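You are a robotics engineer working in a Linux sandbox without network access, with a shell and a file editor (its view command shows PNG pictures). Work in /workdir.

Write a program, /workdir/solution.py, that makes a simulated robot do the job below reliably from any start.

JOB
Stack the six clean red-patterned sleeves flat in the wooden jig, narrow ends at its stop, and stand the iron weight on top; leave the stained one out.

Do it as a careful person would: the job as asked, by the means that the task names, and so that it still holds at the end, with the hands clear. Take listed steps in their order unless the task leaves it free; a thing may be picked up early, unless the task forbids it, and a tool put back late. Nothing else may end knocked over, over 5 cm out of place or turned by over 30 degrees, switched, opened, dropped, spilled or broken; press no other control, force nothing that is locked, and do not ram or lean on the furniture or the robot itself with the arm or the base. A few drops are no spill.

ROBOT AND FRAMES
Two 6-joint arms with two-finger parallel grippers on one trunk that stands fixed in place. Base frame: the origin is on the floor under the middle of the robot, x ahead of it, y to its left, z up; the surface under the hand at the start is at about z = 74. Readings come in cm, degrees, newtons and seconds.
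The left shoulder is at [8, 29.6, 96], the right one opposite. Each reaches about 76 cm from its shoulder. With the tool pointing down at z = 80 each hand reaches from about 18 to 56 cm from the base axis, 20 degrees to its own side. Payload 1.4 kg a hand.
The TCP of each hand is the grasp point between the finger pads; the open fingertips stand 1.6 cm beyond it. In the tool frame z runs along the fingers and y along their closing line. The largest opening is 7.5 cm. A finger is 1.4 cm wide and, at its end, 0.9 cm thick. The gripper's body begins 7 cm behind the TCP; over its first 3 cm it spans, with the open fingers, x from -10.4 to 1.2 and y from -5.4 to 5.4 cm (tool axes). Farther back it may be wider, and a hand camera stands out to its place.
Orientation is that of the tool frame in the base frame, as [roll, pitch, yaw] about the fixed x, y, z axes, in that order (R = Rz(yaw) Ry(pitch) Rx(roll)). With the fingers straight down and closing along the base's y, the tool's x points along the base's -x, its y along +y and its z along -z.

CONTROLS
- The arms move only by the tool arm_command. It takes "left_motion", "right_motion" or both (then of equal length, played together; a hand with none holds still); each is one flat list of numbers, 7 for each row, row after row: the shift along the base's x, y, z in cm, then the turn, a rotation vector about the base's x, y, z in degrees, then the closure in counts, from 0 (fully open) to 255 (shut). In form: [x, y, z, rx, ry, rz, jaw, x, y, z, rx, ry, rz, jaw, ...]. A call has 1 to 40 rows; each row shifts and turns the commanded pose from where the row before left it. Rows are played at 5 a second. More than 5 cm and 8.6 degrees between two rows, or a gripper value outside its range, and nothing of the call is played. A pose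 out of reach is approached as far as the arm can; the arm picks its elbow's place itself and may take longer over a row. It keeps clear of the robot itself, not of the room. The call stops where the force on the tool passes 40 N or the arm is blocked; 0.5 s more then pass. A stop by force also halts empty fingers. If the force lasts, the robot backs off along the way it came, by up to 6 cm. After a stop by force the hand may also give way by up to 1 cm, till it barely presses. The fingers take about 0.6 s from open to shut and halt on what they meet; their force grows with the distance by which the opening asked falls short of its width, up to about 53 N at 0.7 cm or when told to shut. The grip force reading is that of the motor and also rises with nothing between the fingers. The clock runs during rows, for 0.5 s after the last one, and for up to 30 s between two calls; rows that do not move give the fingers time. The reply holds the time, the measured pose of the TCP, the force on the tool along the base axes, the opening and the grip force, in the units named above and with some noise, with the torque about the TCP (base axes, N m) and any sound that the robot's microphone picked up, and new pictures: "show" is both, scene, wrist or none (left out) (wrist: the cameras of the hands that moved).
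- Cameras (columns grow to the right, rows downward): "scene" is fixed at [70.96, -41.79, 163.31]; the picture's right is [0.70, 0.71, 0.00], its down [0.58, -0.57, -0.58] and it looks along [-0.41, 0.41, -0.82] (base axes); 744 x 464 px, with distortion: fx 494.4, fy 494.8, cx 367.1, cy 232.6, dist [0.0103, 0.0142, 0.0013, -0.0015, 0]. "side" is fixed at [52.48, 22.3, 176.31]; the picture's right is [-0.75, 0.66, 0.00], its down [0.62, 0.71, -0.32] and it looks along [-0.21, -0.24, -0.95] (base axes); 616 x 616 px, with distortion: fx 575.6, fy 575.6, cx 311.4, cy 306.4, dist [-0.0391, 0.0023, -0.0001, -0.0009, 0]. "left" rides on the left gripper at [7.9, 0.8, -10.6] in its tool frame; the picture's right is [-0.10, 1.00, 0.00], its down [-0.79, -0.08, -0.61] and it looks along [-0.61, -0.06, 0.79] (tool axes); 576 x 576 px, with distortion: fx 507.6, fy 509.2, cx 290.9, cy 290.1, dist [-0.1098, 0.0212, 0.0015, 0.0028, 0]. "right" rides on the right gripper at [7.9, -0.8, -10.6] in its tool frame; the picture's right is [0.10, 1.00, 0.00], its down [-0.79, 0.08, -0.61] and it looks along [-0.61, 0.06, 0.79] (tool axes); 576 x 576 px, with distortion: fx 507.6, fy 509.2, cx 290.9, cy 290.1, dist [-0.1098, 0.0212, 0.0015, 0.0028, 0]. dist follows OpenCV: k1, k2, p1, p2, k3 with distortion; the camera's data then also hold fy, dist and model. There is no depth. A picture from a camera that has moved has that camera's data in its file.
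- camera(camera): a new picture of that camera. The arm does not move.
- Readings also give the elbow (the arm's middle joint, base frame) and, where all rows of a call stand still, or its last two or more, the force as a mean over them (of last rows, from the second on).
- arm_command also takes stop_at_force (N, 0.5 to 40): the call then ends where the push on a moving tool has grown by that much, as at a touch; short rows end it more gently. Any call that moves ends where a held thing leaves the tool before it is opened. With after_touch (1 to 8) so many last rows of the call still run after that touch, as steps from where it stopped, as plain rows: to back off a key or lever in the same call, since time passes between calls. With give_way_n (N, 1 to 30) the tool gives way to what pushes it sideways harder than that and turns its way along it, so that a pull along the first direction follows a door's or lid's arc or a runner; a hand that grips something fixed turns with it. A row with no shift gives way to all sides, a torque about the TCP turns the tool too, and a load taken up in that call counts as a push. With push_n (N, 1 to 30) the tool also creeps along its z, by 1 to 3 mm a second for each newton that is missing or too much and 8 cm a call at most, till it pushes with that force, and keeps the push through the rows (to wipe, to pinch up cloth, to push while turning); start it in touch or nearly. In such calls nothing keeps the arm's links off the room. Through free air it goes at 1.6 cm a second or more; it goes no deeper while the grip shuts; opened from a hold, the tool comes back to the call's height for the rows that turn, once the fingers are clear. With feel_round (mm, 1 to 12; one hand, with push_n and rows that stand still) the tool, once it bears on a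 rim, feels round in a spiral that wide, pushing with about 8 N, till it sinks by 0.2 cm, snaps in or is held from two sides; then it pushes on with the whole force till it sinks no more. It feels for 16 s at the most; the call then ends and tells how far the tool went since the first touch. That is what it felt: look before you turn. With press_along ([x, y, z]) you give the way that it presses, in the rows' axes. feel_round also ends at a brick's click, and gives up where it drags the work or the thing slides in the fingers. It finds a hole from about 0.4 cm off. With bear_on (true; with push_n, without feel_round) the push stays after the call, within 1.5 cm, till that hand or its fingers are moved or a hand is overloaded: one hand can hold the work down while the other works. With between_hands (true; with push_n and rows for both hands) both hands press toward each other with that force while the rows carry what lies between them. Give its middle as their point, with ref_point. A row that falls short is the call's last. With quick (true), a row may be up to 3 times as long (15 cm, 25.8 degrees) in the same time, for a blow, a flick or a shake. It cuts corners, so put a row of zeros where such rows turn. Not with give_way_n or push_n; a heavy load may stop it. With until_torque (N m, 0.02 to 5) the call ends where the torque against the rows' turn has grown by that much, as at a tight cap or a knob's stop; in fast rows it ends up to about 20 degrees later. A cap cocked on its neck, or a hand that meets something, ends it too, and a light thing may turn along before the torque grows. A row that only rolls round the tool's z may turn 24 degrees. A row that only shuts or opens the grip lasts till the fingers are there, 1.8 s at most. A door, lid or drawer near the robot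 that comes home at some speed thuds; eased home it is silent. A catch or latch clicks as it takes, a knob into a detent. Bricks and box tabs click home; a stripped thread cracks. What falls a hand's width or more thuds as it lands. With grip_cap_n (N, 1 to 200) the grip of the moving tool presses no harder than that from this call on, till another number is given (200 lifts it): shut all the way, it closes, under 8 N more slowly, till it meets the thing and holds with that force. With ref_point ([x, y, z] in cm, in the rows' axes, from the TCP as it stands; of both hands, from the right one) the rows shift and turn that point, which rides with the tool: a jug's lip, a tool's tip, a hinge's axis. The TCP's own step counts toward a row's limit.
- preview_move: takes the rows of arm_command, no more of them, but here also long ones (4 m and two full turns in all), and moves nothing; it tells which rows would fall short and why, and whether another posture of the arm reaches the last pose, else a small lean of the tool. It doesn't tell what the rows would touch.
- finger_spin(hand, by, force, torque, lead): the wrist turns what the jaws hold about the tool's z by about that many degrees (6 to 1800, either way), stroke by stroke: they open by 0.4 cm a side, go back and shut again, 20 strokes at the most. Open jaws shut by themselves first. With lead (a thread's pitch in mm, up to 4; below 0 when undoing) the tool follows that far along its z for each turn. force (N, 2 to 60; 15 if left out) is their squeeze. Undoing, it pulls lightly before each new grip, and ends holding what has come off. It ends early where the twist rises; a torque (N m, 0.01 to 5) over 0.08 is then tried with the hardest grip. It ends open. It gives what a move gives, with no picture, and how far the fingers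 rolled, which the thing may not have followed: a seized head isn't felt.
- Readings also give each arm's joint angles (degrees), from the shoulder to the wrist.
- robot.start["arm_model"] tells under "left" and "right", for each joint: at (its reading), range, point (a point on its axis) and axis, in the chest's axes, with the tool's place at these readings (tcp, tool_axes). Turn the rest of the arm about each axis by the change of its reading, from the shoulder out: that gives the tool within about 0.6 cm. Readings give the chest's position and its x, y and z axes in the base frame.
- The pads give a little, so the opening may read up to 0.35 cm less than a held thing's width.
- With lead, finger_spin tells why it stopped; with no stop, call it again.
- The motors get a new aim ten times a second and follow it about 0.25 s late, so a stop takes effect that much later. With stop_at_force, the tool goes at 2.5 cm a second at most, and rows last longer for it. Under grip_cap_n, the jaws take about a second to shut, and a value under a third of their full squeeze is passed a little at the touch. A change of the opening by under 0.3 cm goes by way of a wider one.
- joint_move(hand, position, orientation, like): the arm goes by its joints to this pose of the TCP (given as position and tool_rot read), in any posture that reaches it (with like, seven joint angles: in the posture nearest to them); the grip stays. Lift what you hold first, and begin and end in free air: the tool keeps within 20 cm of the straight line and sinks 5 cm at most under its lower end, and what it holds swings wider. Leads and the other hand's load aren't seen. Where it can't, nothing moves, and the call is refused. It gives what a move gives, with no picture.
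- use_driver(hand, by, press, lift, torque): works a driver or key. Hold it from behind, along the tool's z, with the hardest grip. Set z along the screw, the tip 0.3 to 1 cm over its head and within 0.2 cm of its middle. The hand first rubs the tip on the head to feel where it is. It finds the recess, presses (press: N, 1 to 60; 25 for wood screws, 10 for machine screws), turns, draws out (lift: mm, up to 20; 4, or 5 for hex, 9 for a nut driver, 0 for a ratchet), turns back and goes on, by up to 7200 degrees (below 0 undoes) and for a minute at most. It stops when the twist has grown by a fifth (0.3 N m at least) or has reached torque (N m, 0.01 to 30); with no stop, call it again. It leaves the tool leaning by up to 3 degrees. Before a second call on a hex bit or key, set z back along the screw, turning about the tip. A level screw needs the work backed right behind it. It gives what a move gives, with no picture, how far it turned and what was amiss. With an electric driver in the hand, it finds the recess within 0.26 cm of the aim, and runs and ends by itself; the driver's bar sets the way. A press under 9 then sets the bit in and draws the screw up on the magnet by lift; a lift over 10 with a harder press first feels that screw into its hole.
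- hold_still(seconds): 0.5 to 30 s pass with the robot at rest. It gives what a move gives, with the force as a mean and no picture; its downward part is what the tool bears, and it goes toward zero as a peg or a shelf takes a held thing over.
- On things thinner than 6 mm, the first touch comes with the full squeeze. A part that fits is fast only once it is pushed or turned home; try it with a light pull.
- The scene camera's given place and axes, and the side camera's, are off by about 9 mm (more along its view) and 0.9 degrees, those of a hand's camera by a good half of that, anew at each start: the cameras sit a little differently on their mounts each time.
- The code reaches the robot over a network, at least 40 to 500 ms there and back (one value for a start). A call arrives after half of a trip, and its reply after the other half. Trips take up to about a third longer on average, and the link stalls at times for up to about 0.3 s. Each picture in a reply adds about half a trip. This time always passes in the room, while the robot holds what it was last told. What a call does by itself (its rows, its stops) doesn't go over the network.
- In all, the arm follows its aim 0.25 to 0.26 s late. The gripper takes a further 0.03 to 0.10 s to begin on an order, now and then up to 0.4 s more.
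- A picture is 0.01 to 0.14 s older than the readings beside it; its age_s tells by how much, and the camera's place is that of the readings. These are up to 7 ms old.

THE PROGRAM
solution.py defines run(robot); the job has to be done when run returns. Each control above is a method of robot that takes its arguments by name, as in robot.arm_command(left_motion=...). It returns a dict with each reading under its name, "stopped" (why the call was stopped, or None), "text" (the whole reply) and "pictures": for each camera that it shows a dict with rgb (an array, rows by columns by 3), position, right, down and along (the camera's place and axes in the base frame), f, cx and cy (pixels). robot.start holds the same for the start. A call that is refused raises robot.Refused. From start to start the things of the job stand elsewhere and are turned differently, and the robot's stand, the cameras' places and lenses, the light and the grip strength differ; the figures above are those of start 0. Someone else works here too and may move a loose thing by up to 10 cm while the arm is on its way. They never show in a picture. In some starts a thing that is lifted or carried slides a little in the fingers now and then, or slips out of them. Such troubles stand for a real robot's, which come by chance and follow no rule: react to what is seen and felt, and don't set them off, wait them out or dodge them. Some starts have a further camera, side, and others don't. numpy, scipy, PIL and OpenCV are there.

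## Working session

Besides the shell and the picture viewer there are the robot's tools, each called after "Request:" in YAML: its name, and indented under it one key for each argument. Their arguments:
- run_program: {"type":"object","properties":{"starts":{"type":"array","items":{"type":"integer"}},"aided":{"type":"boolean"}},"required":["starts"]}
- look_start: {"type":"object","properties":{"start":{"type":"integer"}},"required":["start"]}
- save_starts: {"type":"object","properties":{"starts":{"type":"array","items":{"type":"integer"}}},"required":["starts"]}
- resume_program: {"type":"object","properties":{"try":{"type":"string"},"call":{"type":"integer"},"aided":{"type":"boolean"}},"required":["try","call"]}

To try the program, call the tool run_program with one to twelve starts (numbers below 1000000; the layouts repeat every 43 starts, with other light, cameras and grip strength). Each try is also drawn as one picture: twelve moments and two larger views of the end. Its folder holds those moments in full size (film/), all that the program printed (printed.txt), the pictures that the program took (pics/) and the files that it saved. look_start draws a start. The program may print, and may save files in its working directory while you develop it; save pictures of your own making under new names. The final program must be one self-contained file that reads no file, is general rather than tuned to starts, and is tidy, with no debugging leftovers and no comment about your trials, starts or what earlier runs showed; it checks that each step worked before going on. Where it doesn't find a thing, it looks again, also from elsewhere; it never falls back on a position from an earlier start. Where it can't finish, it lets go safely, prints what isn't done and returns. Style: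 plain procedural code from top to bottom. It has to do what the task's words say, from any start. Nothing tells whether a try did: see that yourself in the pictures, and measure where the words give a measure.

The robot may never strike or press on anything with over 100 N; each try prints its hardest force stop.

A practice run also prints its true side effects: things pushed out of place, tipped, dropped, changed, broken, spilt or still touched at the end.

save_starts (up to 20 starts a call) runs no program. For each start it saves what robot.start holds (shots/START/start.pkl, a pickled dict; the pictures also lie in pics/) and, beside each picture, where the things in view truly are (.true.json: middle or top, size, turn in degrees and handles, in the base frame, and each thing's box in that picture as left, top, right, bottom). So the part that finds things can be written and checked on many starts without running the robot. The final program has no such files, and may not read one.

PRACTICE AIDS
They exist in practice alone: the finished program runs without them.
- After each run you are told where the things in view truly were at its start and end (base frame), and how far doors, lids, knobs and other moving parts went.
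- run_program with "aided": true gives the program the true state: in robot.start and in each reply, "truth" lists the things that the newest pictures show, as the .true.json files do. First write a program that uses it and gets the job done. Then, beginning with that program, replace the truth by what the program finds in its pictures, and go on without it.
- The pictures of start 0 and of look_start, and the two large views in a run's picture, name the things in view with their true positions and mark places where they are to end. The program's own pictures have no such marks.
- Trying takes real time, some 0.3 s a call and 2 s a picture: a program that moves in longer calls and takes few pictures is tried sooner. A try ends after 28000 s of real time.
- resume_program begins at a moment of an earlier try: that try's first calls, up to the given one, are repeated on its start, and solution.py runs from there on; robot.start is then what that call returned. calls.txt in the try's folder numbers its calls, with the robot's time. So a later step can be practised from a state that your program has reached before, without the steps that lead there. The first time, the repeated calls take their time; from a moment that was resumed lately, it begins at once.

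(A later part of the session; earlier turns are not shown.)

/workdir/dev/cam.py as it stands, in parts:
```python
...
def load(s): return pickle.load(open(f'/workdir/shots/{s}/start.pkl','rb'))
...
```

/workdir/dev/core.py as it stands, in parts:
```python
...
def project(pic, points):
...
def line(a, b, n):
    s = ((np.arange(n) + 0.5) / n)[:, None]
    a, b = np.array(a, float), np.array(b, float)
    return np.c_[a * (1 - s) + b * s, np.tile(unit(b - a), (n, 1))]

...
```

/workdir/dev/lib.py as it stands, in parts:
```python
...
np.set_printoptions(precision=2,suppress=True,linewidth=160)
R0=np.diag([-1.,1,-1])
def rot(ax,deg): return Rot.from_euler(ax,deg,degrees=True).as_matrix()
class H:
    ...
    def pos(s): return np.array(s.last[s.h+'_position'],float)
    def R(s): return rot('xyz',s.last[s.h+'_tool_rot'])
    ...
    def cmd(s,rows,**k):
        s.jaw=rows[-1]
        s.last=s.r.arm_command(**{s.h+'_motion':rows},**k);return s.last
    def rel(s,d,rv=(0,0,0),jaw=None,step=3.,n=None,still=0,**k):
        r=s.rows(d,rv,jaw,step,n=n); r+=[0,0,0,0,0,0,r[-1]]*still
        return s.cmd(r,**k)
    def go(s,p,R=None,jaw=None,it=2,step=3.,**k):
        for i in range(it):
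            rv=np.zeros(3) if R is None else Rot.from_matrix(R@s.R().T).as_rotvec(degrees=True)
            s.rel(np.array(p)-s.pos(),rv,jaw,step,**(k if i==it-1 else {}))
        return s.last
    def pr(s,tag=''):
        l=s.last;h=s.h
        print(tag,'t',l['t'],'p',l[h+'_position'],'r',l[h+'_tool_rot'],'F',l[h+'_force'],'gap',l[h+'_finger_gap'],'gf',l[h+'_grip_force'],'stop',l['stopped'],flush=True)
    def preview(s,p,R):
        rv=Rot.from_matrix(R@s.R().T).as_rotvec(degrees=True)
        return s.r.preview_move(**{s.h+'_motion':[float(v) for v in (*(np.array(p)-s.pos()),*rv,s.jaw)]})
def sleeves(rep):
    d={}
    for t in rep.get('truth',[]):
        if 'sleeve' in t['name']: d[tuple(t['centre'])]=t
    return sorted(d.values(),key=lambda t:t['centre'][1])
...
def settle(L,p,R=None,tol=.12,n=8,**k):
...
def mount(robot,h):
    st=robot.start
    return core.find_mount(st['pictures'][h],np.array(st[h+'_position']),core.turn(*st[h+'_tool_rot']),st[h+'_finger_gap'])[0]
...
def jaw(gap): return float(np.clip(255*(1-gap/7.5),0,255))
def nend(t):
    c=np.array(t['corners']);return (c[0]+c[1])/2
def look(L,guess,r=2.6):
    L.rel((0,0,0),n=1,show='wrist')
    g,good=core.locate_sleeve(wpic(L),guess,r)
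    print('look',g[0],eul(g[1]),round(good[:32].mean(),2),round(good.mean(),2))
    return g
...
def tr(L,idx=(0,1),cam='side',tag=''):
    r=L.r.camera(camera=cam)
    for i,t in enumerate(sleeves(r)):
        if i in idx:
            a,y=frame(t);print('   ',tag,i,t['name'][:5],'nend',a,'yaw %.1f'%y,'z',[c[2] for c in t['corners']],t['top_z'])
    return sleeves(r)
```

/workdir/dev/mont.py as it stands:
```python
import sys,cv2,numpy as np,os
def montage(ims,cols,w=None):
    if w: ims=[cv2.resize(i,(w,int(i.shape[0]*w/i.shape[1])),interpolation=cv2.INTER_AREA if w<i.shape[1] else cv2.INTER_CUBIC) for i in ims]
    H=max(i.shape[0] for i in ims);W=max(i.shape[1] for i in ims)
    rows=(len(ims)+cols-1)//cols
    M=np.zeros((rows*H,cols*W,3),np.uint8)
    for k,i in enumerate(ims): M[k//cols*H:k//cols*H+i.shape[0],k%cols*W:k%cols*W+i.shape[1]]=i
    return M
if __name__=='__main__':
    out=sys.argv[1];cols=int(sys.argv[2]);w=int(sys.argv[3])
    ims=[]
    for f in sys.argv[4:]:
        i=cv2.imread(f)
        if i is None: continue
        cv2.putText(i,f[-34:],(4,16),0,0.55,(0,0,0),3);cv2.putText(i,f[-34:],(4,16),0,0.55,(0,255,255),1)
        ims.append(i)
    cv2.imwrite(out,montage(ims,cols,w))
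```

```bash
cd /workdir; grep -v '^left_\|^t: \|^l$\|^le$' runs/012_start1/printed.txt | head -28 | cut -c1-170;  grep -v '^left_\|^t: \|^l$\|^le$' runs/012_start7/printed.txt | head -12 | cut -c1-170; python3 dev/mont.py dev/m1.png 6 320 $(ls runs/012_start1/pics/*_right.png | tail -12 | head -9) $(ls runs/012_start7/pics/*_right.png | tail -9)
```

```text
start 1
[29.7 -3.  75. ]
settle 1 [-0.05 -0.11 -0.27] [-0.  -0.4  0.9]
look [28.5  -3.33 75.84] [ 1.14  7.41 -0.6 ] 0.97 0.73
off [-1.2  -0.33  0.84]
TRIAL 11.5 0 5.5 10
settle 2 [ 0.   -0.23  0.03] [-0.1   0.2  -0.04]
down t 12.8 p [40.06, -3.19, 76.89] r [-180.0, -0.2, 179.9] F [-3.8, -1.9, 6.6] gap 5.48 gf 0.2 stop None
shut t 19.6 p [40.24, -2.95, 76.78] r [179.3, 0.0, 179.9] F [-8.0, -5.1, 12.6] gap 0.49 gf 6.3 stop None
up t 21.5 p [39.54, -3.67, 79.63] r [-179.0, -1.8, 179.8] F [-1.1, -0.2, -3.0] gap 0.2 gf 52.8 stop None
     0 red-p nend [29.55 -3.05 77.  ] yaw -0.9 z [76.9, 82.4, 83.8, 77.1] 83.8
     1 red-p nend [30.3  3.  75. ] yaw -6.5 z [75.0, 75.0, 75.0, 75.0] 75.1
dn t 23.6 p [40.2, -3.18, 76.9] r [179.8, -0.1, 179.8] F [1.3, 1.3, 7.0] gap 0.2 gf 53.4 stop None
     0 red-p nend [29.75 -2.9  75.9 ] yaw 3.9 z [76.0, 75.8, 77.7, 79.6] 79.6
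     1 red-p nend [29.7  4.6 75. ] yaw -3.5 z [75.0, 75.0, 75.1, 75.0] 75.1
TRIAL 15 -0.5 5.5 10
settle 3 [-0.21 -0.15 -0.76] [-0.35  0.68 -0.08]
down t 34.4 p [43.83, -2.52, 76.71] r [179.9, 0.5, -176.1] F [-1.0, 0.8, 3.3] gap 5.47 gf 0.3 stop None
shut t 41.2 p [43.81, -2.7, 76.33] r [-180.0, 0.2, -176.1] F [-2.9, -1.8, 12.8] gap 0.37 gf 20.0 stop None

up t 43.2 p [42.94, -3.35, 78.29] r [-178.6, -2.3, -176.2] F [0.4, 0.9, -2.9] gap 0.26 gf 15.6 stop None
     0 red-p nend [29.85 -6.   77.9 ] yaw 6.0 z [77.9, 77.9, 83.5, 81.7] 83.6
     1 red-p nend [28.55  1.9  74.9 ] yaw -0.4 z [74.9, 74.9, 75.0, 75.1] 75.1
dn t 45.2 p [43.69, -2.86, 76.58] r [-179.8, -0.1, -176.2] F [-1.2, -0.5, 8.6] gap 0.27 gf 16.4 stop None
     0 red-p nend [30.3 -7.  77.5] yaw 4.8 z [77.0, 78.0, 81.2, 80.5] 81.2
     1 red-p nend [28.55  1.7  74.4 ] yaw 2.0 z [74.2, 74.6, 75.1, 75.1] 76.0
TRIAL 8 0 4.5 10
settle 3 [-0.11 -0.03 -0.14] [-0.13  0.39  0.16]
start 7
[29.7 -3.  75. ]
settle 1 [-0.03 -0.19 -0.22] [-0.  -0.4  0.8]
look [28.44 -1.8  75.39] [ 0.61 -1.24 -1.71] 0.97 0.8
off [-1.26  1.2   0.39]
TRIAL 15 -2.8 5 6
settle 3 [-0.03 -0.22 -0.2 ] [-0.1   0.4  -0.24]
down t 14.0 p [43.67, -4.54, 75.89] r [179.8, 0.4, 179.4] F [-1.3, -0.8, 3.8] gap 5.04 gf 0.1 stop None
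shut t 17.5 p [43.8, -4.45, 75.67] r [179.6, 0.6, 179.6] F [-1.7, 0.0, 8.6] gap 0.0 gf 42.6 stop None
up t 19.3 p [42.83, -5.13, 79.26] r [-178.6, -2.2, 179.6] F [-0.4, -0.4, -2.6] gap 0.0 gf 41.8 stop None
     0 red-p nend [28.95 -6.4  74.8 ] yaw 0.9 z [74.8, 74.8, 75.3, 75.1] 75.4
     1 red-p nend [30.4  2.9 75. ] yaw -2.4 z [75.0, 75.0, 75.1, 75.0] 75.1
```

View /workdir/dev/m1.png

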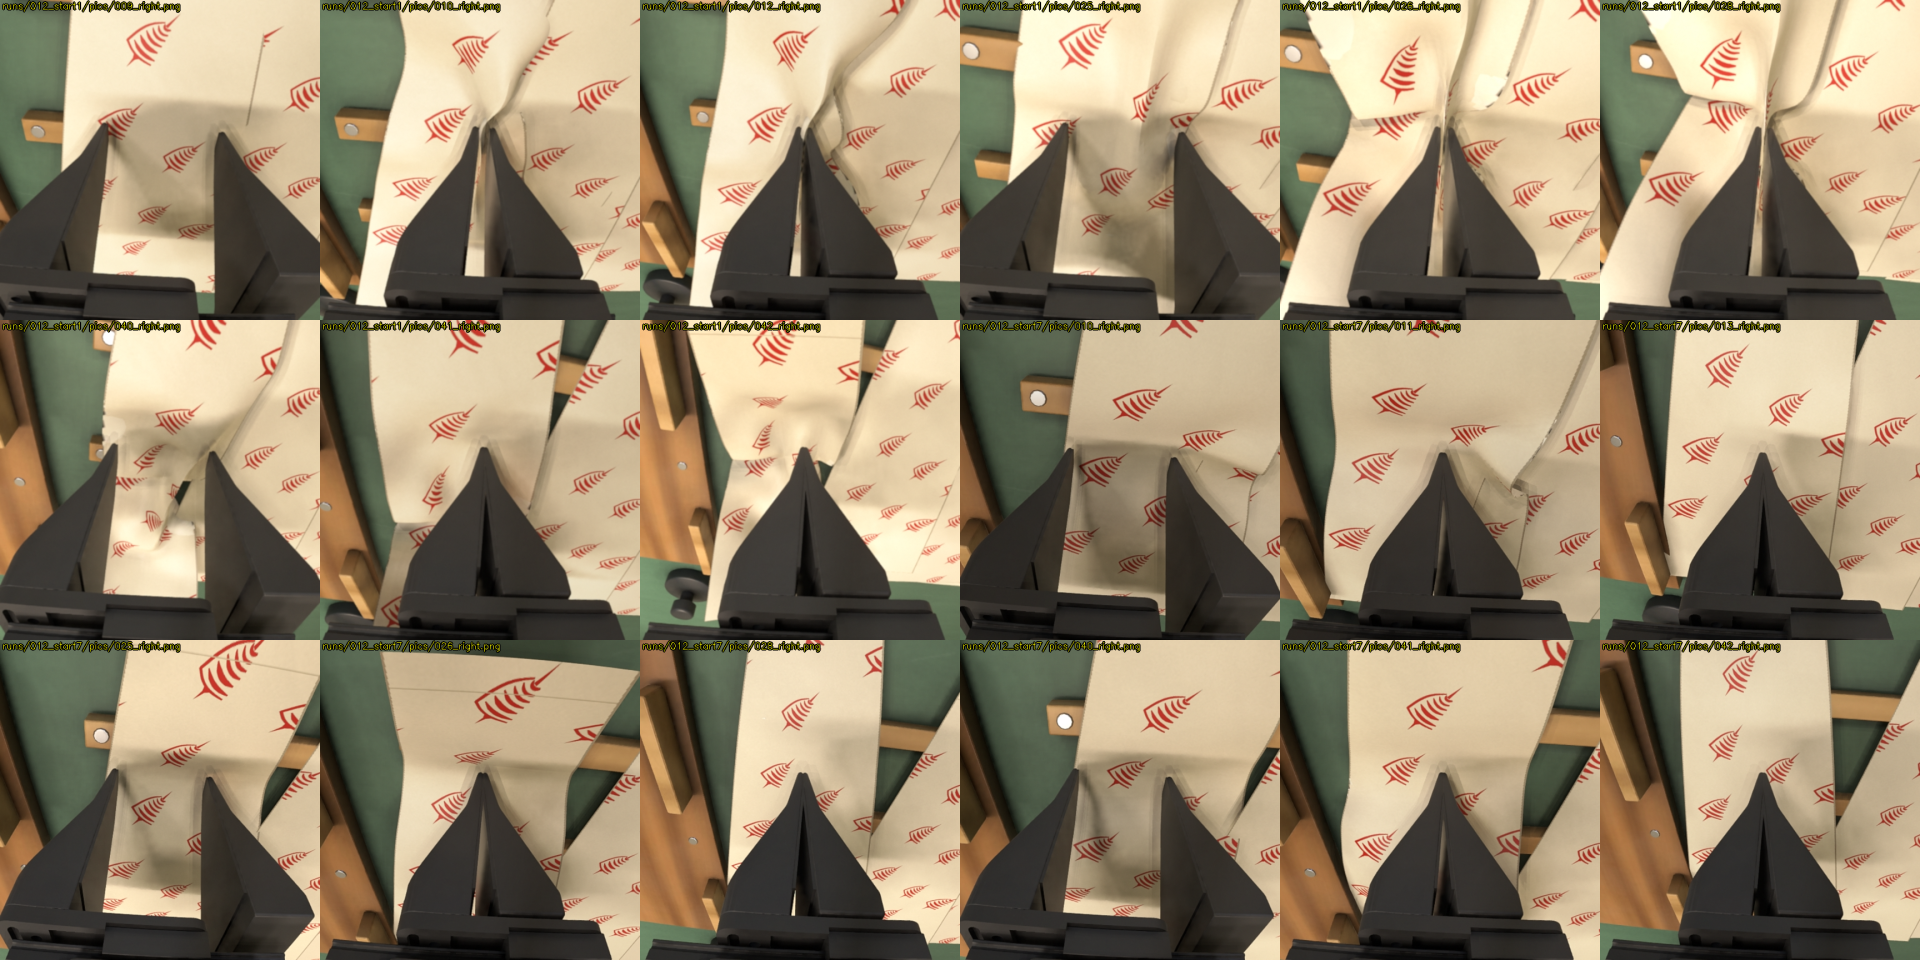

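```bash
cd /workdir; cat > solution.py <<'EOF'
import sys; sys.path.insert(0,'/workdir/dev')
from lib import *
def run(robot):
    L=H(robot,'right');L.m=mount(robot,'right')
    S=sleeves(robot.start);p=nend(S[0]);print(p)
    phi=56;g=6.5;R=rot('x',phi)@R0
    L.jaw=jaw(g)
    tip=R@np.array([0,-g/2,1.6])
    e=p+np.array([15,-4.6,0])
    print(L.preview(e+(0,-1,5)-tip,R)['text'][:300])
    L.go(e+(0,-1,7)-tip,R,it=1,step=4)
    settle(L,e+(-1,-1.5,3)-tip,R,tol=.4,n=3)
    G=look(L,(p,np.eye(3)))
    L.rel((0,0,-3),n=3,still=1,show='wrist');L.pr('d');print(L.pos()+tip)
    L.rel((0,0,-2.5),n=3,still=1,show='wrist');L.pr('d');print(L.pos()+tip)
    L.rel((0,1.5,0),n=3,still=1,show='wrist');L.pr('f');tr(L)
    L.rel((0,1.5,0),n=3,still=1,show='wrist');L.pr('f');tr(L)
    L.rel((0,0,2),jaw=255,n=4,still=1,show='both');L.pr('c');tr(L)
    L.rel((0,0,6),n=4,still=1,show='both');L.pr('up');tr(L)
    L.rel((0,0,8),n=4,still=2,show='both');L.pr('up');tr(L)
    L.rel((0,0,0),(30,0,0),n=5,still=2,show='both');L.pr('flat');tr(L)
    L.rel((0,0,0),(-60,0,0),n=10,still=2,show='both');L.pr('hang');tr(L)
EOF
```

```text
(no output)
```

Request:
run_program:
  starts: [1]
  aided: true

```text
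start 1: the program ran to its end; ended at 29 s after 22 calls; force stops 0; side effects: none; picture: runs/013_start1/film.png
truly, at the start (base frame, cm): red-patterned sleeve middle [43.4, 39.2, 75.0]; red-patterned sleeve middle [43.7, 31.9, 75.0]; red-patterned sleeve middle [44.0, 25.1, 75.0]; red-patterned sleeve middle [43.4, 17.9, 75.0]; red-patterned sleeve middle [44.0, 3.9, 75.0]; red-patterned sleeve middle [43.4, -3.2, 75.0]; round iron weight middle [63.7, -15.8, 76.3], turned -60.0 degrees; red locking key middle [33.5, -37.0, 75.0], turned -83.0 degrees; steel printing frame middle [36.0, -54.5, 74.9], turned -90.0 degrees; red locking key middle [41.5, -37.0, 75.0], turned -98.0 degrees; stained red-patterned sleeve middle [43.7, 11.1, 75.0]; spit picture block middle [52.8, -41.5, 75.2], turned -2.0 degrees; letter r block middle [52.8, -48.0, 75.2], turned -96.0 degrees; letter a block middle [52.8, -35.0, 75.2], turned -87.0 degrees; letter a block middle [60.5, -46.1, 75.2], turned 88.0 degrees; letter o block middle [60.5, -40.6, 75.2], turned -85.0 degrees
truly, at the end (base frame, cm): red-patterned sleeve middle [43.4, 39.2, 75.0]; red-patterned sleeve middle [43.7, 31.9, 75.0]; red-patterned sleeve middle [44.0, 25.1, 75.0]; red-patterned sleeve middle [43.4, 17.9, 75.0]; red-patterned sleeve middle [44.0, 3.9, 75.0]; red-patterned sleeve middle [43.4, -3.2, 75.0]; round iron weight middle [63.7, -15.8, 76.3], turned -60.0 degrees; stained red-patterned sleeve middle [43.7, 11.1, 75.0]; letter a block middle [52.8, -35.0, 75.2], turned -87.0 degrees; red locking key middle [41.5, -37.0, 75.0], turned -98.0 degrees; red locking key middle [33.5, -37.0, 75.0], turned -83.0 degrees; letter m block middle [60.5, -35.0, 75.2],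 turned -94.0 degrees; spit picture block middle [52.8, -41.5, 75.2], turned -2.0 degrees; letter o block middle [60.5, -40.6, 75.2], turned -85.0 degrees
[29.7 -3.  75. ]
every row is in reach
settle 2 [-0.93 -0.56 -0.67] [-1.59  1.51  0.48]
look [27.01 -5.81 74.94] [ 5.07 -2.77  2.28] 0.0 0.19
d t 10.7 p [43.32, -8.39, 80.46] r [121.5, -2.0, -179.7] F [-7.0, -3.0, 10.7] gap 6.45 gf 0.1 stop None
[43.32 -8.88 76.87]
d t 12.3 p [43.52, -8.54, 80.8] r [117.6, -3.7, -179.9] F [-12.5, -7.1, 21.3] gap 6.34 gf 0.0 stop None
[43.52 -9.03 77.21]
f t 13.8 p [43.74, -8.3, 80.98] r [117.7, -5.5, 178.7] F [-10.6, -12.8, 22.7] gap 6.4 gf 0.0 stop None
     0 red-p nend [29.7 -3.  75. ] yaw -0.6 z [75.0, 75.0, 75.0, 75.1] 75.1
     1 red-p nend [30.3  4.  75. ] yaw -0.2 z [75.0, 75.0, 75.0, 75.1] 75.1
f t 15.7 p [43.98, -8.03, 81.08] r [118.0, -7.4, 177.2] F [-11.3, -17.9, 25.0] gap 6.37 gf 0.0 stop None
     0 red-p nend [29.7 -3.  75. ] yaw -0.6 z [75.0, 75.0, 75.0, 75.1] 75.1
     1 red-p nend [30.3  4.  75. ] yaw -0.2 z [75.0, 75.0, 75.0, 75.1] 75.1
c t 17.7 p [43.8, -6.45, 77.44] r [123.0, -2.9, 178.7] F [1.2, -3.6, 1.3] gap 0.0 gf 39.6 stop None
     0 red-p nend [29.7 -3.  75. ] yaw -0.6 z [75.0, 75.0, 75.0, 75.1] 75.1
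     1 red-p nend [30.3  4.  75. ] yaw -0.2 z [75.0, 75.0, 75.0, 75.1] 75.1
up t 19.8 p [43.2, -5.74, 82.41] r [123.6, -2.7, 179.9] F [4.2, 0.2, -3.1] gap 0.0 gf 39.9 stop None
     0 red-p nend [29.7 -3.  75. ] yaw -0.6 z [75.0, 75.0, 75.0, 75.1] 75.1
     1 red-p nend [30.3  4.  75. ] yaw -0.2 z [75.0, 75.0, 75.0, 75.1] 75.1
up t 22.1 p [42.89, -5.89, 90.0] r [123.9, -3.7, 179.9] F [-0.6, 0.1, -2.8] gap 0.0 gf 40.8 stop None
     0 red-p nend [29.7 -3.  75. ] yaw -0.6 z [75.0, 75.0, 75.0, 75.1] 75.1
     1 red-p nend [30.3  4.  75. ] yaw -0.2 z [75.0, 75.0, 75.0, 75.1] 75.1
flat t 24.6 p [43.49, -5.39, 91.75] r [94.1, -0.5, -179.6] F [1.3, -0.6, 1.6] gap 0.0 gf 40.2 stop None
     0 red-p nend [29.7 -3.  75. ] yaw -0.6 z [75.0, 75.0, 75.0, 75.1] 75.1
     1 red-p nend [30.3  4.  75. ] yaw -0.2 z [75.0, 75.0, 75.0, 75.1] 75.1
hang t 28.2 p [43.12, -5.74, 91.83] r [152.4, -0.7, 179.9] F [-8.4, -3.4, -1.0] gap 0.0 gf 40.5 stop None
     0 red-p nend [29.7 -3.  75. ] yaw -0.6 z [75.0, 75.0, 75.0, 75.1] 75.1
     1 red-p nend [30.3  4.  75. ] yaw -0.2 z [75.0, 75.0, 75.0, 75.1] 75.1
```

```bash
cd /workdir; python3 dev/mont.py dev/m1.png 3 560 $(ls runs/013_start1/pics/*_right.png | head -6 | tail -5) $(ls runs/013_start1/pics/*_side.png | head -2 | tail -1)
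```

```text
(no output)
```

View /workdir/dev/m1.png

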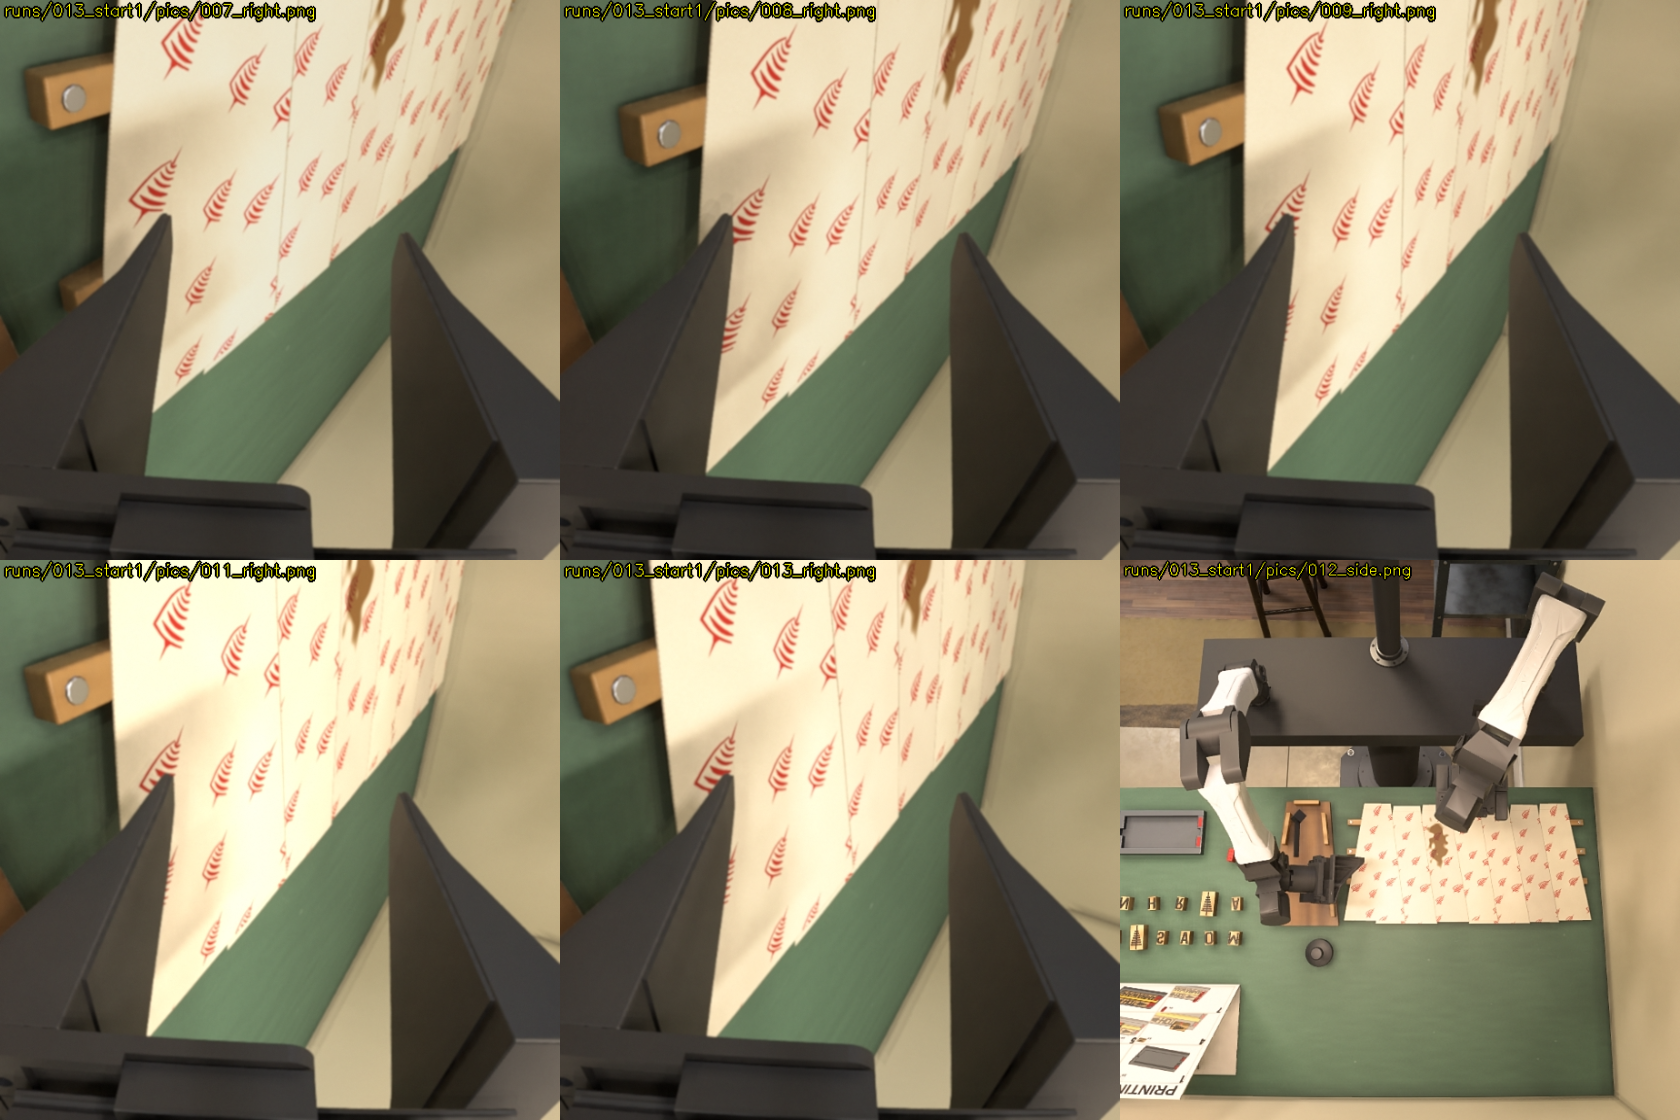

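```bash
cd /workdir; cat > solution.py <<'EOF'
import sys; sys.path.insert(0,'/workdir/dev')
from lib import *
def run(robot):
    L=H(robot,'left');Rr=H(robot,'right')
    L.go((33,12,97),rot('z',-90)@rot('y',-52)@R0,it=1,step=4)
    out=[]
    for yaw in (0,90,-90):
        Rr.last=L.last
        Rr.go((33,-10,92),rot('z',yaw)@R0,it=1,step=4)
        Rr.rel((0,0,0),n=1);L.last=Rr.last
        L.rel((0,0,0),n=1,show='wrist');out.append(L.last)
    pickle.dump([{k:v for k,v in o.items() if k!='truth'} for o in out],open('g.pkl','wb'))
EOF
```

```text
(no output)
```

Request:
run_program:
  starts: [1]
  aided: true

```text
start 1: the program ran to its end; ended at 23 s after 10 calls; force stops 0; side effects: none; picture: runs/014_start1/film.png
truly, at the start (base frame, cm): red-patterned sleeve middle [43.4, 39.2, 75.0]; red-patterned sleeve middle [43.7, 31.9, 75.0]; red-patterned sleeve middle [44.0, 25.1, 75.0]; red-patterned sleeve middle [43.4, 17.9, 75.0]; red-patterned sleeve middle [44.0, 3.9, 75.0]; red-patterned sleeve middle [43.4, -3.2, 75.0]; round iron weight middle [63.7, -15.8, 76.3], turned -60.0 degrees; red locking key middle [33.5, -37.0, 75.0], turned -83.0 degrees; steel printing frame middle [36.0, -54.5, 74.9], turned -90.0 degrees; red locking key middle [41.5, -37.0, 75.0], turned -98.0 degrees; stained red-patterned sleeve middle [43.7, 11.1, 75.0]; spit picture block middle [52.8, -41.5, 75.2], turned -2.0 degrees; letter r block middle [52.8, -48.0, 75.2], turned -96.0 degrees; letter a block middle [52.8, -35.0, 75.2], turned -87.0 degrees; letter a block middle [60.5, -46.1, 75.2], turned 88.0 degrees; letter o block middle [60.5, -40.6, 75.2], turned -85.0 degrees
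truly, at the end (base frame, cm): red-patterned sleeve middle [43.4, 39.2, 75.0]; red-patterned sleeve middle [43.7, 31.9, 75.0]; red-patterned sleeve middle [44.0, 25.1, 75.0]; red-patterned sleeve middle [43.4, 17.9, 75.0]; red-patterned sleeve middle [44.0, 3.9, 75.0]; red-patterned sleeve middle [43.4, -3.2, 75.0]; round iron weight middle [63.7, -15.8, 76.3], turned -60.0 degrees; stained red-patterned sleeve middle [43.7, 11.1, 75.0]; red locking key middle [33.5, -37.0, 75.0], turned -83.0 degrees; red locking key middle [41.5, -37.0, 75.0], turned -98.0 degrees; letter a block middle [52.8, -35.0, 75.2], turned -87.0 degrees; letter m block middle [60.5, -35.0, 75.2], turned -94.0 degrees; spit picture block middle [52.8, -41.5, 75.2], turned -2.0 degrees; letter o block middle [60.5, -40.6, 75.2], turned -85.0 degrees
```

```bash
cd /workdir; f=$(find runs/014_start1 -name g.pkl); cat > dev/g1.py <<EOF
import sys;sys.path.insert(0,'dev')
from lib import *
from mont import montage
O=pickle.load(open('$f','rb'));ims=[]
for k,o in enumerate(O):
    p=o['pictures']['left'];R=rot('xyz',o['right_tool_rot']);t=np.array(o['right_position'])
    s=25;a=np.arange(-12*s,12*s)/s;z=np.arange(-20*s,4*s)/s
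    A,Z=np.meshgrid(a,z)
    P=np.stack([A,0*A,Z],-1) if k==0 else np.stack([0*A,A,Z],-1)
    uv=core.project(p,P@R.T+t).astype(np.float32)
    im=cv2.remap(p['rgb'][...,::-1],uv[...,0],uv[...,1],cv2.INTER_CUBIC)
    im=(255*(im/255.)**.6).astype(np.uint8)
    for v in range(0,24,2):
        cv2.line(im,(v*s,0),(v*s,24*s),(0,255,255) if v==12 else (255,160,0),1);cv2.line(im,(0,v*s),(24*s,v*s),(0,255,255) if v==20 else (255,160,0),1)
    ims.append(im)
cv2.imwrite('dev/m1.png',montage(ims,3))
EOF
python3 dev/g1.py
```

```text
(no output)
```

View /workdir/dev/m1.png

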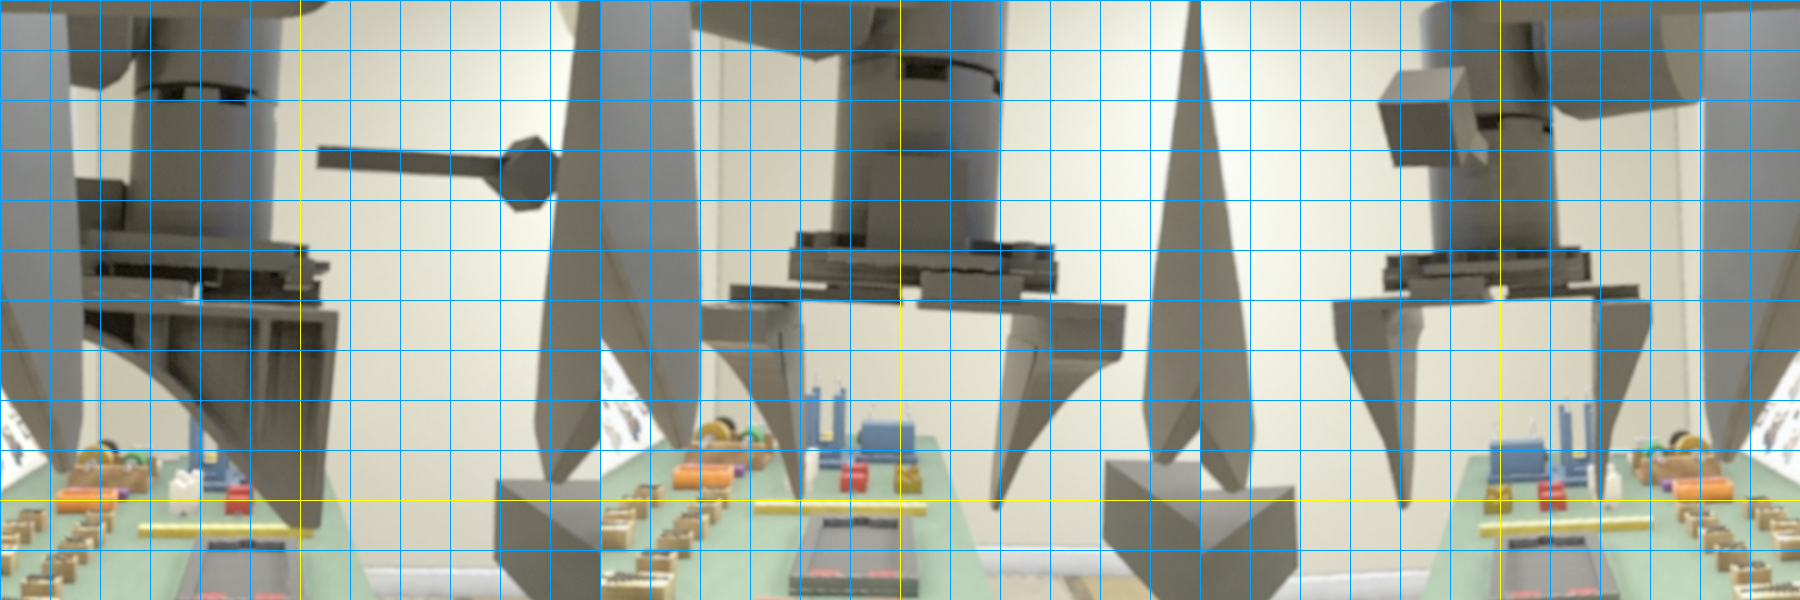

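```bash
cd /workdir
cat > solution.py <<'EOF'
import sys; sys.path.insert(0,'/workdir/dev')
from lib import *
def run(robot):
    L=H(robot,'right');L.m=mount(robot,'right')
    S=sleeves(robot.start);p=nend(S[0]);print(p)
    phi=45;g=6;R=rot('x',phi)@R0
    L.jaw=jaw(g)
    tip=R@np.array([0,-g/2,1.6])
    e=p+np.array([13.4,-4.4,0])+(-1.1,-1,1.1)
    L.go(e+(0,-1,7)-tip,R,it=1,step=4)
    settle(L,e+(0,-1.7,2)-tip,R,tol=.3,n=4)
    L.rel((0,0,0),n=1,show='wrist')
    L.rel((0,0,-3),n=3,still=1,show='wrist');L.pr('d');print(L.pos()+tip)
    L.rel((0,0,-1.5),n=3,still=1,show='wrist');L.pr('d');print(L.pos()+tip)
    L.rel((0,2,0),n=3,still=1,show='wrist');L.pr('f');tr(L)
    L.rel((0,2,0),n=3,still=1,show='wrist');L.pr('f');tr(L)
    L.rel((0,0,1),jaw=255,n=4,still=1,show='both');L.pr('c');tr(L)
    L.rel((0,0,6),n=4,still=1,show='both');L.pr('up');tr(L)
    L.rel((0,0,8),n=4,still=2,show='both');L.pr('up');tr(L)
    if L.last['right_finger_gap']>0.02:
      L.rel((0,0,0),(30,0,0),n=5,still=2,show='both');L.pr('flat');tr(L)
      L.rel((0,0,0),(-50,0,0),n=10,still=2,show='both');L.pr('hang');tr(L)
EOF
```

```text
(no output)
```

Request:
run_program:
  starts: [1]
  aided: true

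```text
start 1: the program ran to its end; ended at 22 s after 18 calls; force stops 0; side effects: none; picture: runs/015_start1/film.png
truly, at the start (base frame, cm): red-patterned sleeve middle [43.4, 39.2, 75.0]; red-patterned sleeve middle [43.7, 31.9, 75.0]; red-patterned sleeve middle [44.0, 25.1, 75.0]; red-patterned sleeve middle [43.4, 17.9, 75.0]; red-patterned sleeve middle [44.0, 3.9, 75.0]; red-patterned sleeve middle [43.4, -3.2, 75.0]; round iron weight middle [63.7, -15.8, 76.3], turned -60.0 degrees; red locking key middle [33.5, -37.0, 75.0], turned -83.0 degrees; steel printing frame middle [36.0, -54.5, 74.9], turned -90.0 degrees; red locking key middle [41.5, -37.0, 75.0], turned -98.0 degrees; stained red-patterned sleeve middle [43.7, 11.1, 75.0]; spit picture block middle [52.8, -41.5, 75.2], turned -2.0 degrees; letter r block middle [52.8, -48.0, 75.2], turned -96.0 degrees; letter a block middle [52.8, -35.0, 75.2], turned -87.0 degrees; letter a block middle [60.5, -46.1, 75.2], turned 88.0 degrees; letter o block middle [60.5, -40.6, 75.2], turned -85.0 degrees
truly, at the end (base frame, cm): red-patterned sleeve middle [43.4, 39.2, 75.0]; red-patterned sleeve middle [43.7, 31.9, 75.0]; red-patterned sleeve middle [44.0, 25.1, 75.0]; red-patterned sleeve middle [43.4, 17.9, 75.0]; red-patterned sleeve middle [44.0, 3.9, 75.0]; red-patterned sleeve middle [43.4, -3.2, 75.0]; round iron weight middle [63.7, -15.8, 76.3], turned -60.0 degrees; stained red-patterned sleeve middle [43.7, 11.1, 75.0]; red locking key middle [41.5, -37.0, 75.0], turned -98.0 degrees; letter a block middle [52.8, -35.0, 75.2], turned -87.0 degrees; red locking key middle [33.5, -37.0, 75.0], turned -83.0 degrees; letter m block middle [60.5, -35.0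, 75.2], turned -94.0 degrees; spit picture block middle [52.8, -41.5, 75.2], turned -2.0 degrees; letter o block middle [60.5, -40.6, 75.2], turned -85.0 degrees
[29.7 -3.  75. ]
settle 3 [-0.14 -0.26 -0.1 ] [-0.8  0.2 -0. ]
d t 10.2 p [41.68, -9.09, 78.69] r [134.7, -1.6, 180.0] F [0.1, -0.4, 3.6] gap 5.98 gf 0.0 stop None
[ 41.68 -10.08  75.44]
d t 11.8 p [41.63, -9.04, 78.66] r [132.8, -2.3, 179.9] F [-1.8, -2.6, 9.7] gap 5.98 gf 0.0 stop None
[ 41.63 -10.03  75.41]
f t 13.4 p [41.71, -8.88, 78.66] r [133.5, -4.0, 177.9] F [-3.7, -10.8, 12.6] gap 5.99 gf 0.1 stop None
     0 red-p nend [29.7 -3.  75. ] yaw -0.6 z [75.0, 75.0, 75.0, 75.1] 75.1
     1 red-p nend [30.3  4.  75. ] yaw -0.2 z [75.0, 75.0, 75.0, 75.1] 75.1
f t 15.2 p [41.82, -8.61, 78.57] r [135.7, -5.8, 175.8] F [-4.7, -19.0, 17.6] gap 6.0 gf 0.0 stop None
     0 red-p nend [29.7 -3.  75. ] yaw -0.6 z [75.0, 75.0, 75.0, 75.1] 75.1
     1 red-p nend [30.3  4.  75. ] yaw -0.2 z [75.0, 75.0, 75.0, 75.1] 75.1
c t 17.2 p [41.44, -10.53, 76.72] r [143.2, -5.2, 175.2] F [0.7, -21.3, 11.1] gap 0.0 gf 40.9 stop None
     0 red-p nend [29.7 -3.  75. ] yaw -0.6 z [75.0, 75.0, 75.0, 75.1] 75.1
     1 red-p nend [30.3  4.  75. ] yaw -0.2 z [75.0, 75.0, 75.0, 75.1] 75.1
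up t 19.4 p [40.92, -5.54, 81.56] r [136.4, -2.2, -179.5] F [-0.1, 0.8, -3.8] gap 0.0 gf 41.0 stop None
     0 red-p nend [29.7 -3.  75. ] yaw -0.6 z [75.0, 75.0, 75.0, 75.1] 75.1
     1 red-p nend [30.3  4.  75. ] yaw -0.2 z [75.0, 75.0, 75.0, 75.1] 75.1
up t 21.7 p [41.11, -5.52, 89.58] r [136.4, -2.4, -179.6] F [-1.3, 0.0, -2.6] gap 0.0 gf 40.6 stop None
     0 red-p nend [29.7 -3.  75. ] yaw -0.6 z [75.0, 75.0, 75.0, 75.1] 75.1
     1 red-p nend [30.3  4.  75. ] yaw -0.2 z [75.0, 75.0, 75.0, 75.1] 75.1
```

```bash
cd /workdir; python3 dev/mont.py dev/m1.png 4 450 $(ls runs/015_start1/pics/*_right.png | tail -n +2) $(ls runs/015_start1/pics/*_scene.png | tail -3)
```

```text
(no output)
```

View /workdir/dev/m1.png

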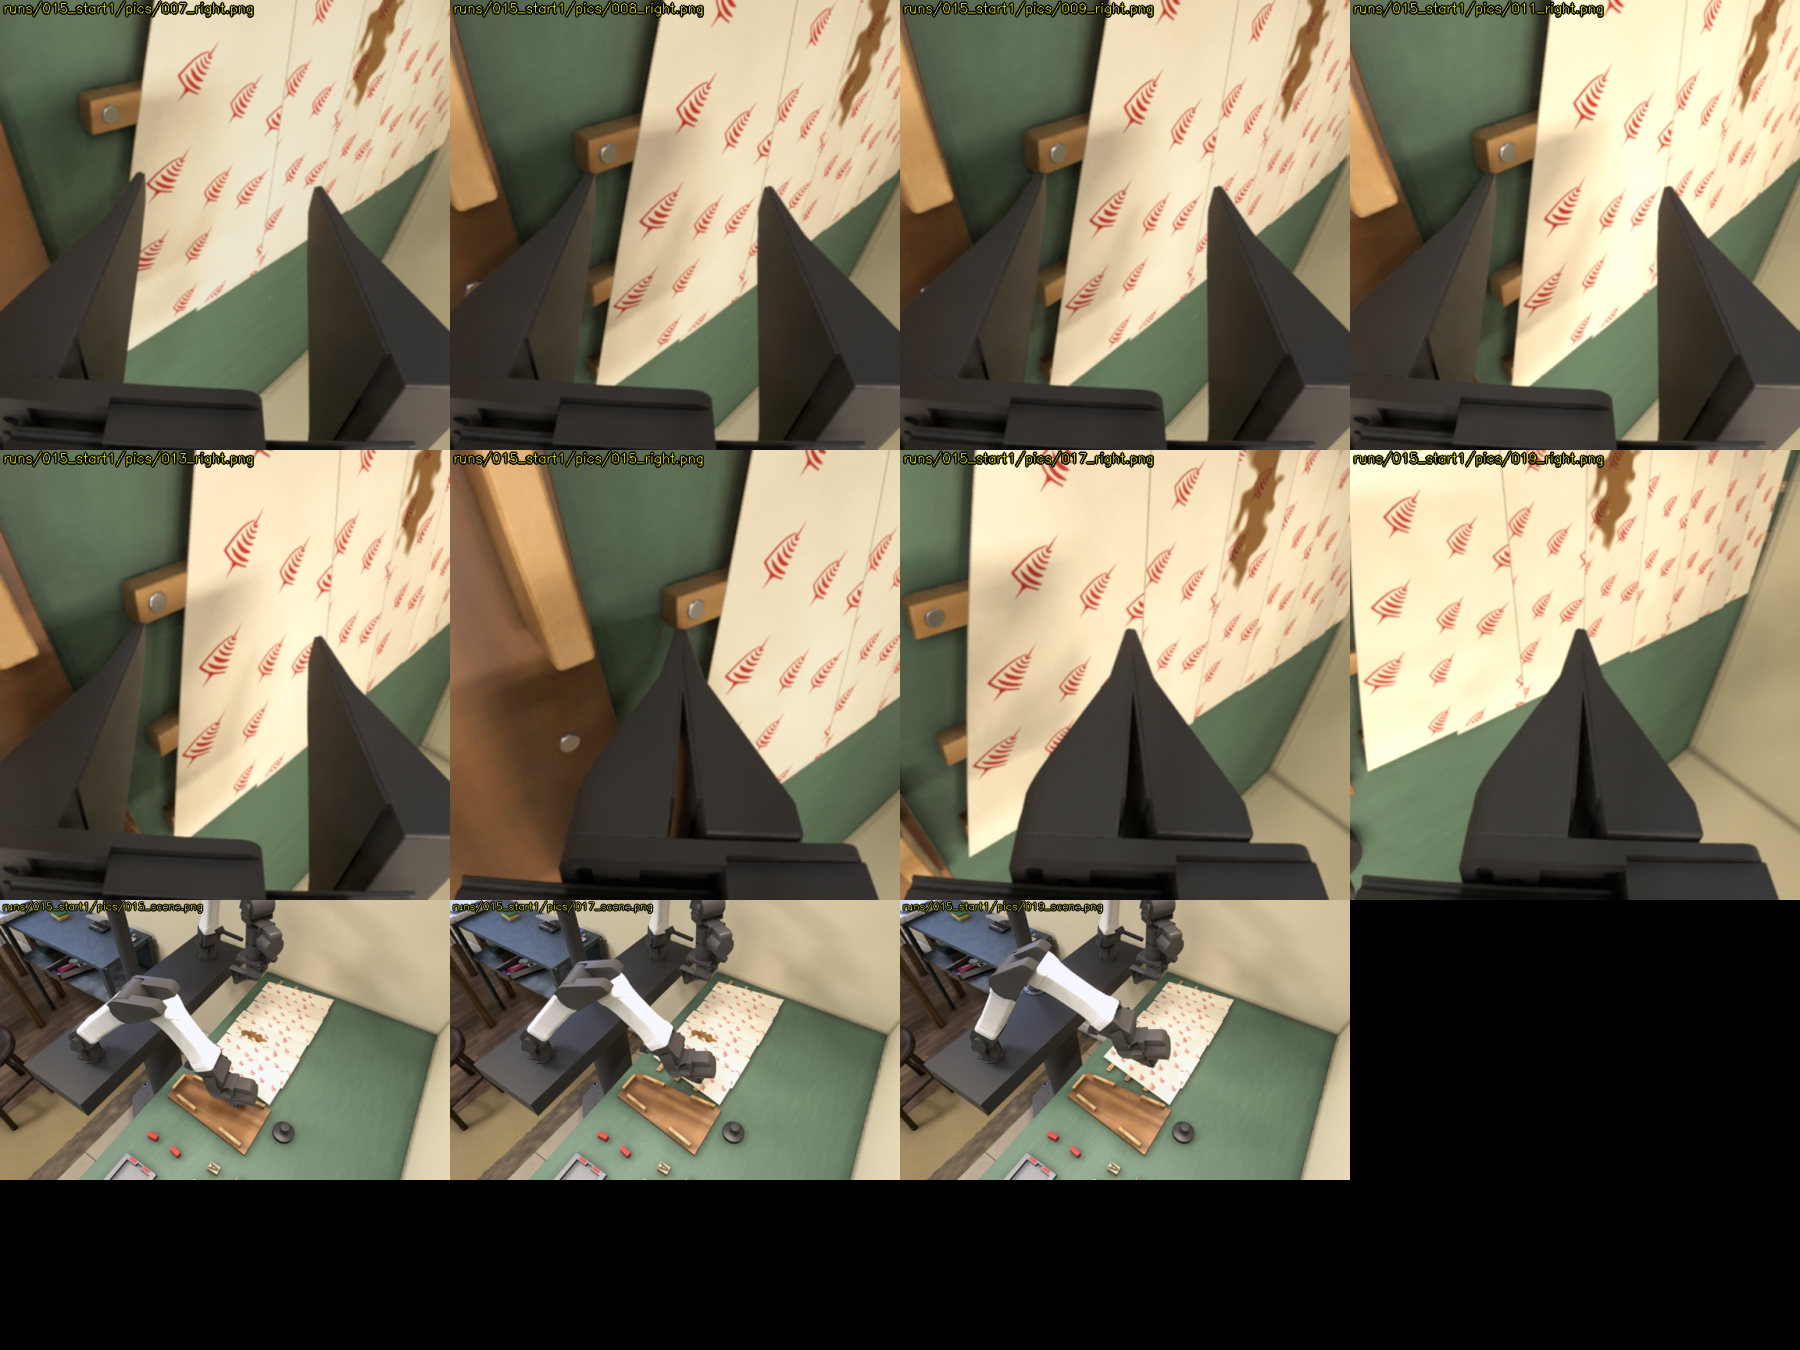

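```bash
cd /workdir; python3 - <<'EOF'
import re
s=open('dev/lib.py').read()
s=s.replace("s.last=s.r.arm_command(**{s.h+'_motion':rows},**k);return s.last","s.last=s.r.arm_command(**{s.h+'_motion':rows},**k);LOG.append((s.h,rows,k,{a:b for a,b in s.last.items() if a not in('truth','pictures')}));return s.last")
s=s.replace("R0=np.diag","LOG=[]\nR0=np.diag")
s+='''
def dump(robot): pickle.dump(({a:b for a,b in robot.start.items() if a not in('truth','pictures')},LOG),open('log.pkl','wb'))
'''
open('dev/lib.py','w').write(s)
EOF
cat > solution.py <<'EOF'
import sys; sys.path.insert(0,'/workdir/dev')
from lib import *
def run(robot):
    L=H(robot,'right');L.m=mount(robot,'right')
    S=sleeves(robot.start);p=nend(S[0]);print(p)
    phi=45;g=6;R=rot('x',phi)@R0
    L.jaw=jaw(g)
    tip=R@np.array([0,-g/2,1.6])
    e=p+np.array([13.7,-4.4,0])+(-1.1,-1,1.1)
    L.go(e+(0,-1,7)-tip,R,it=1,step=4)
    settle(L,e+(0,-1.4,2)-tip,R,tol=.3,n=4)
    L.rel((0,0,-3.2),n=3,still=1,show='wrist');L.pr('d');print(L.pos()+tip)
    L.rel((0,0,1.6),n=3,still=1);L.pr('d');print(L.pos()+tip)
    L.rel((0,1.5,0),n=3,still=1,show='wrist');L.pr('f');tr(L)
    L.rel((0,1.5,0),n=3,still=1,show='wrist');L.pr('f');tr(L)
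    L.rel((0,0,0),jaw=255,n=4,still=1,show='both');L.pr('c');tr(L)
    L.rel((0,0,6),n=4,still=1,show='both');L.pr('up');tr(L)
    L.rel((0,0,8),n=4,still=2,show='both');L.pr('up');tr(L)
    if L.last['right_finger_gap']>0.02:
      L.rel((0,0,0),(30,0,0),n=5,still=2,show='both');L.pr('flat');tr(L)
      L.rel((0,0,0),(-50,0,0),n=10,still=2,show='both');L.pr('hang');tr(L)
      L.rel((0,0,0),(20,0,0),n=4)
    rng=np.random.default_rng(0);q=np.zeros(6)
    for i in range(20):
        t=rng.normal(size=6)*[1.5,1.5,1.5,3,3,3]
        L.rel((t-q)[:3],(t-q)[3:],n=3);q=t
    dump(robot)
EOF
```

```text
(no output)
```

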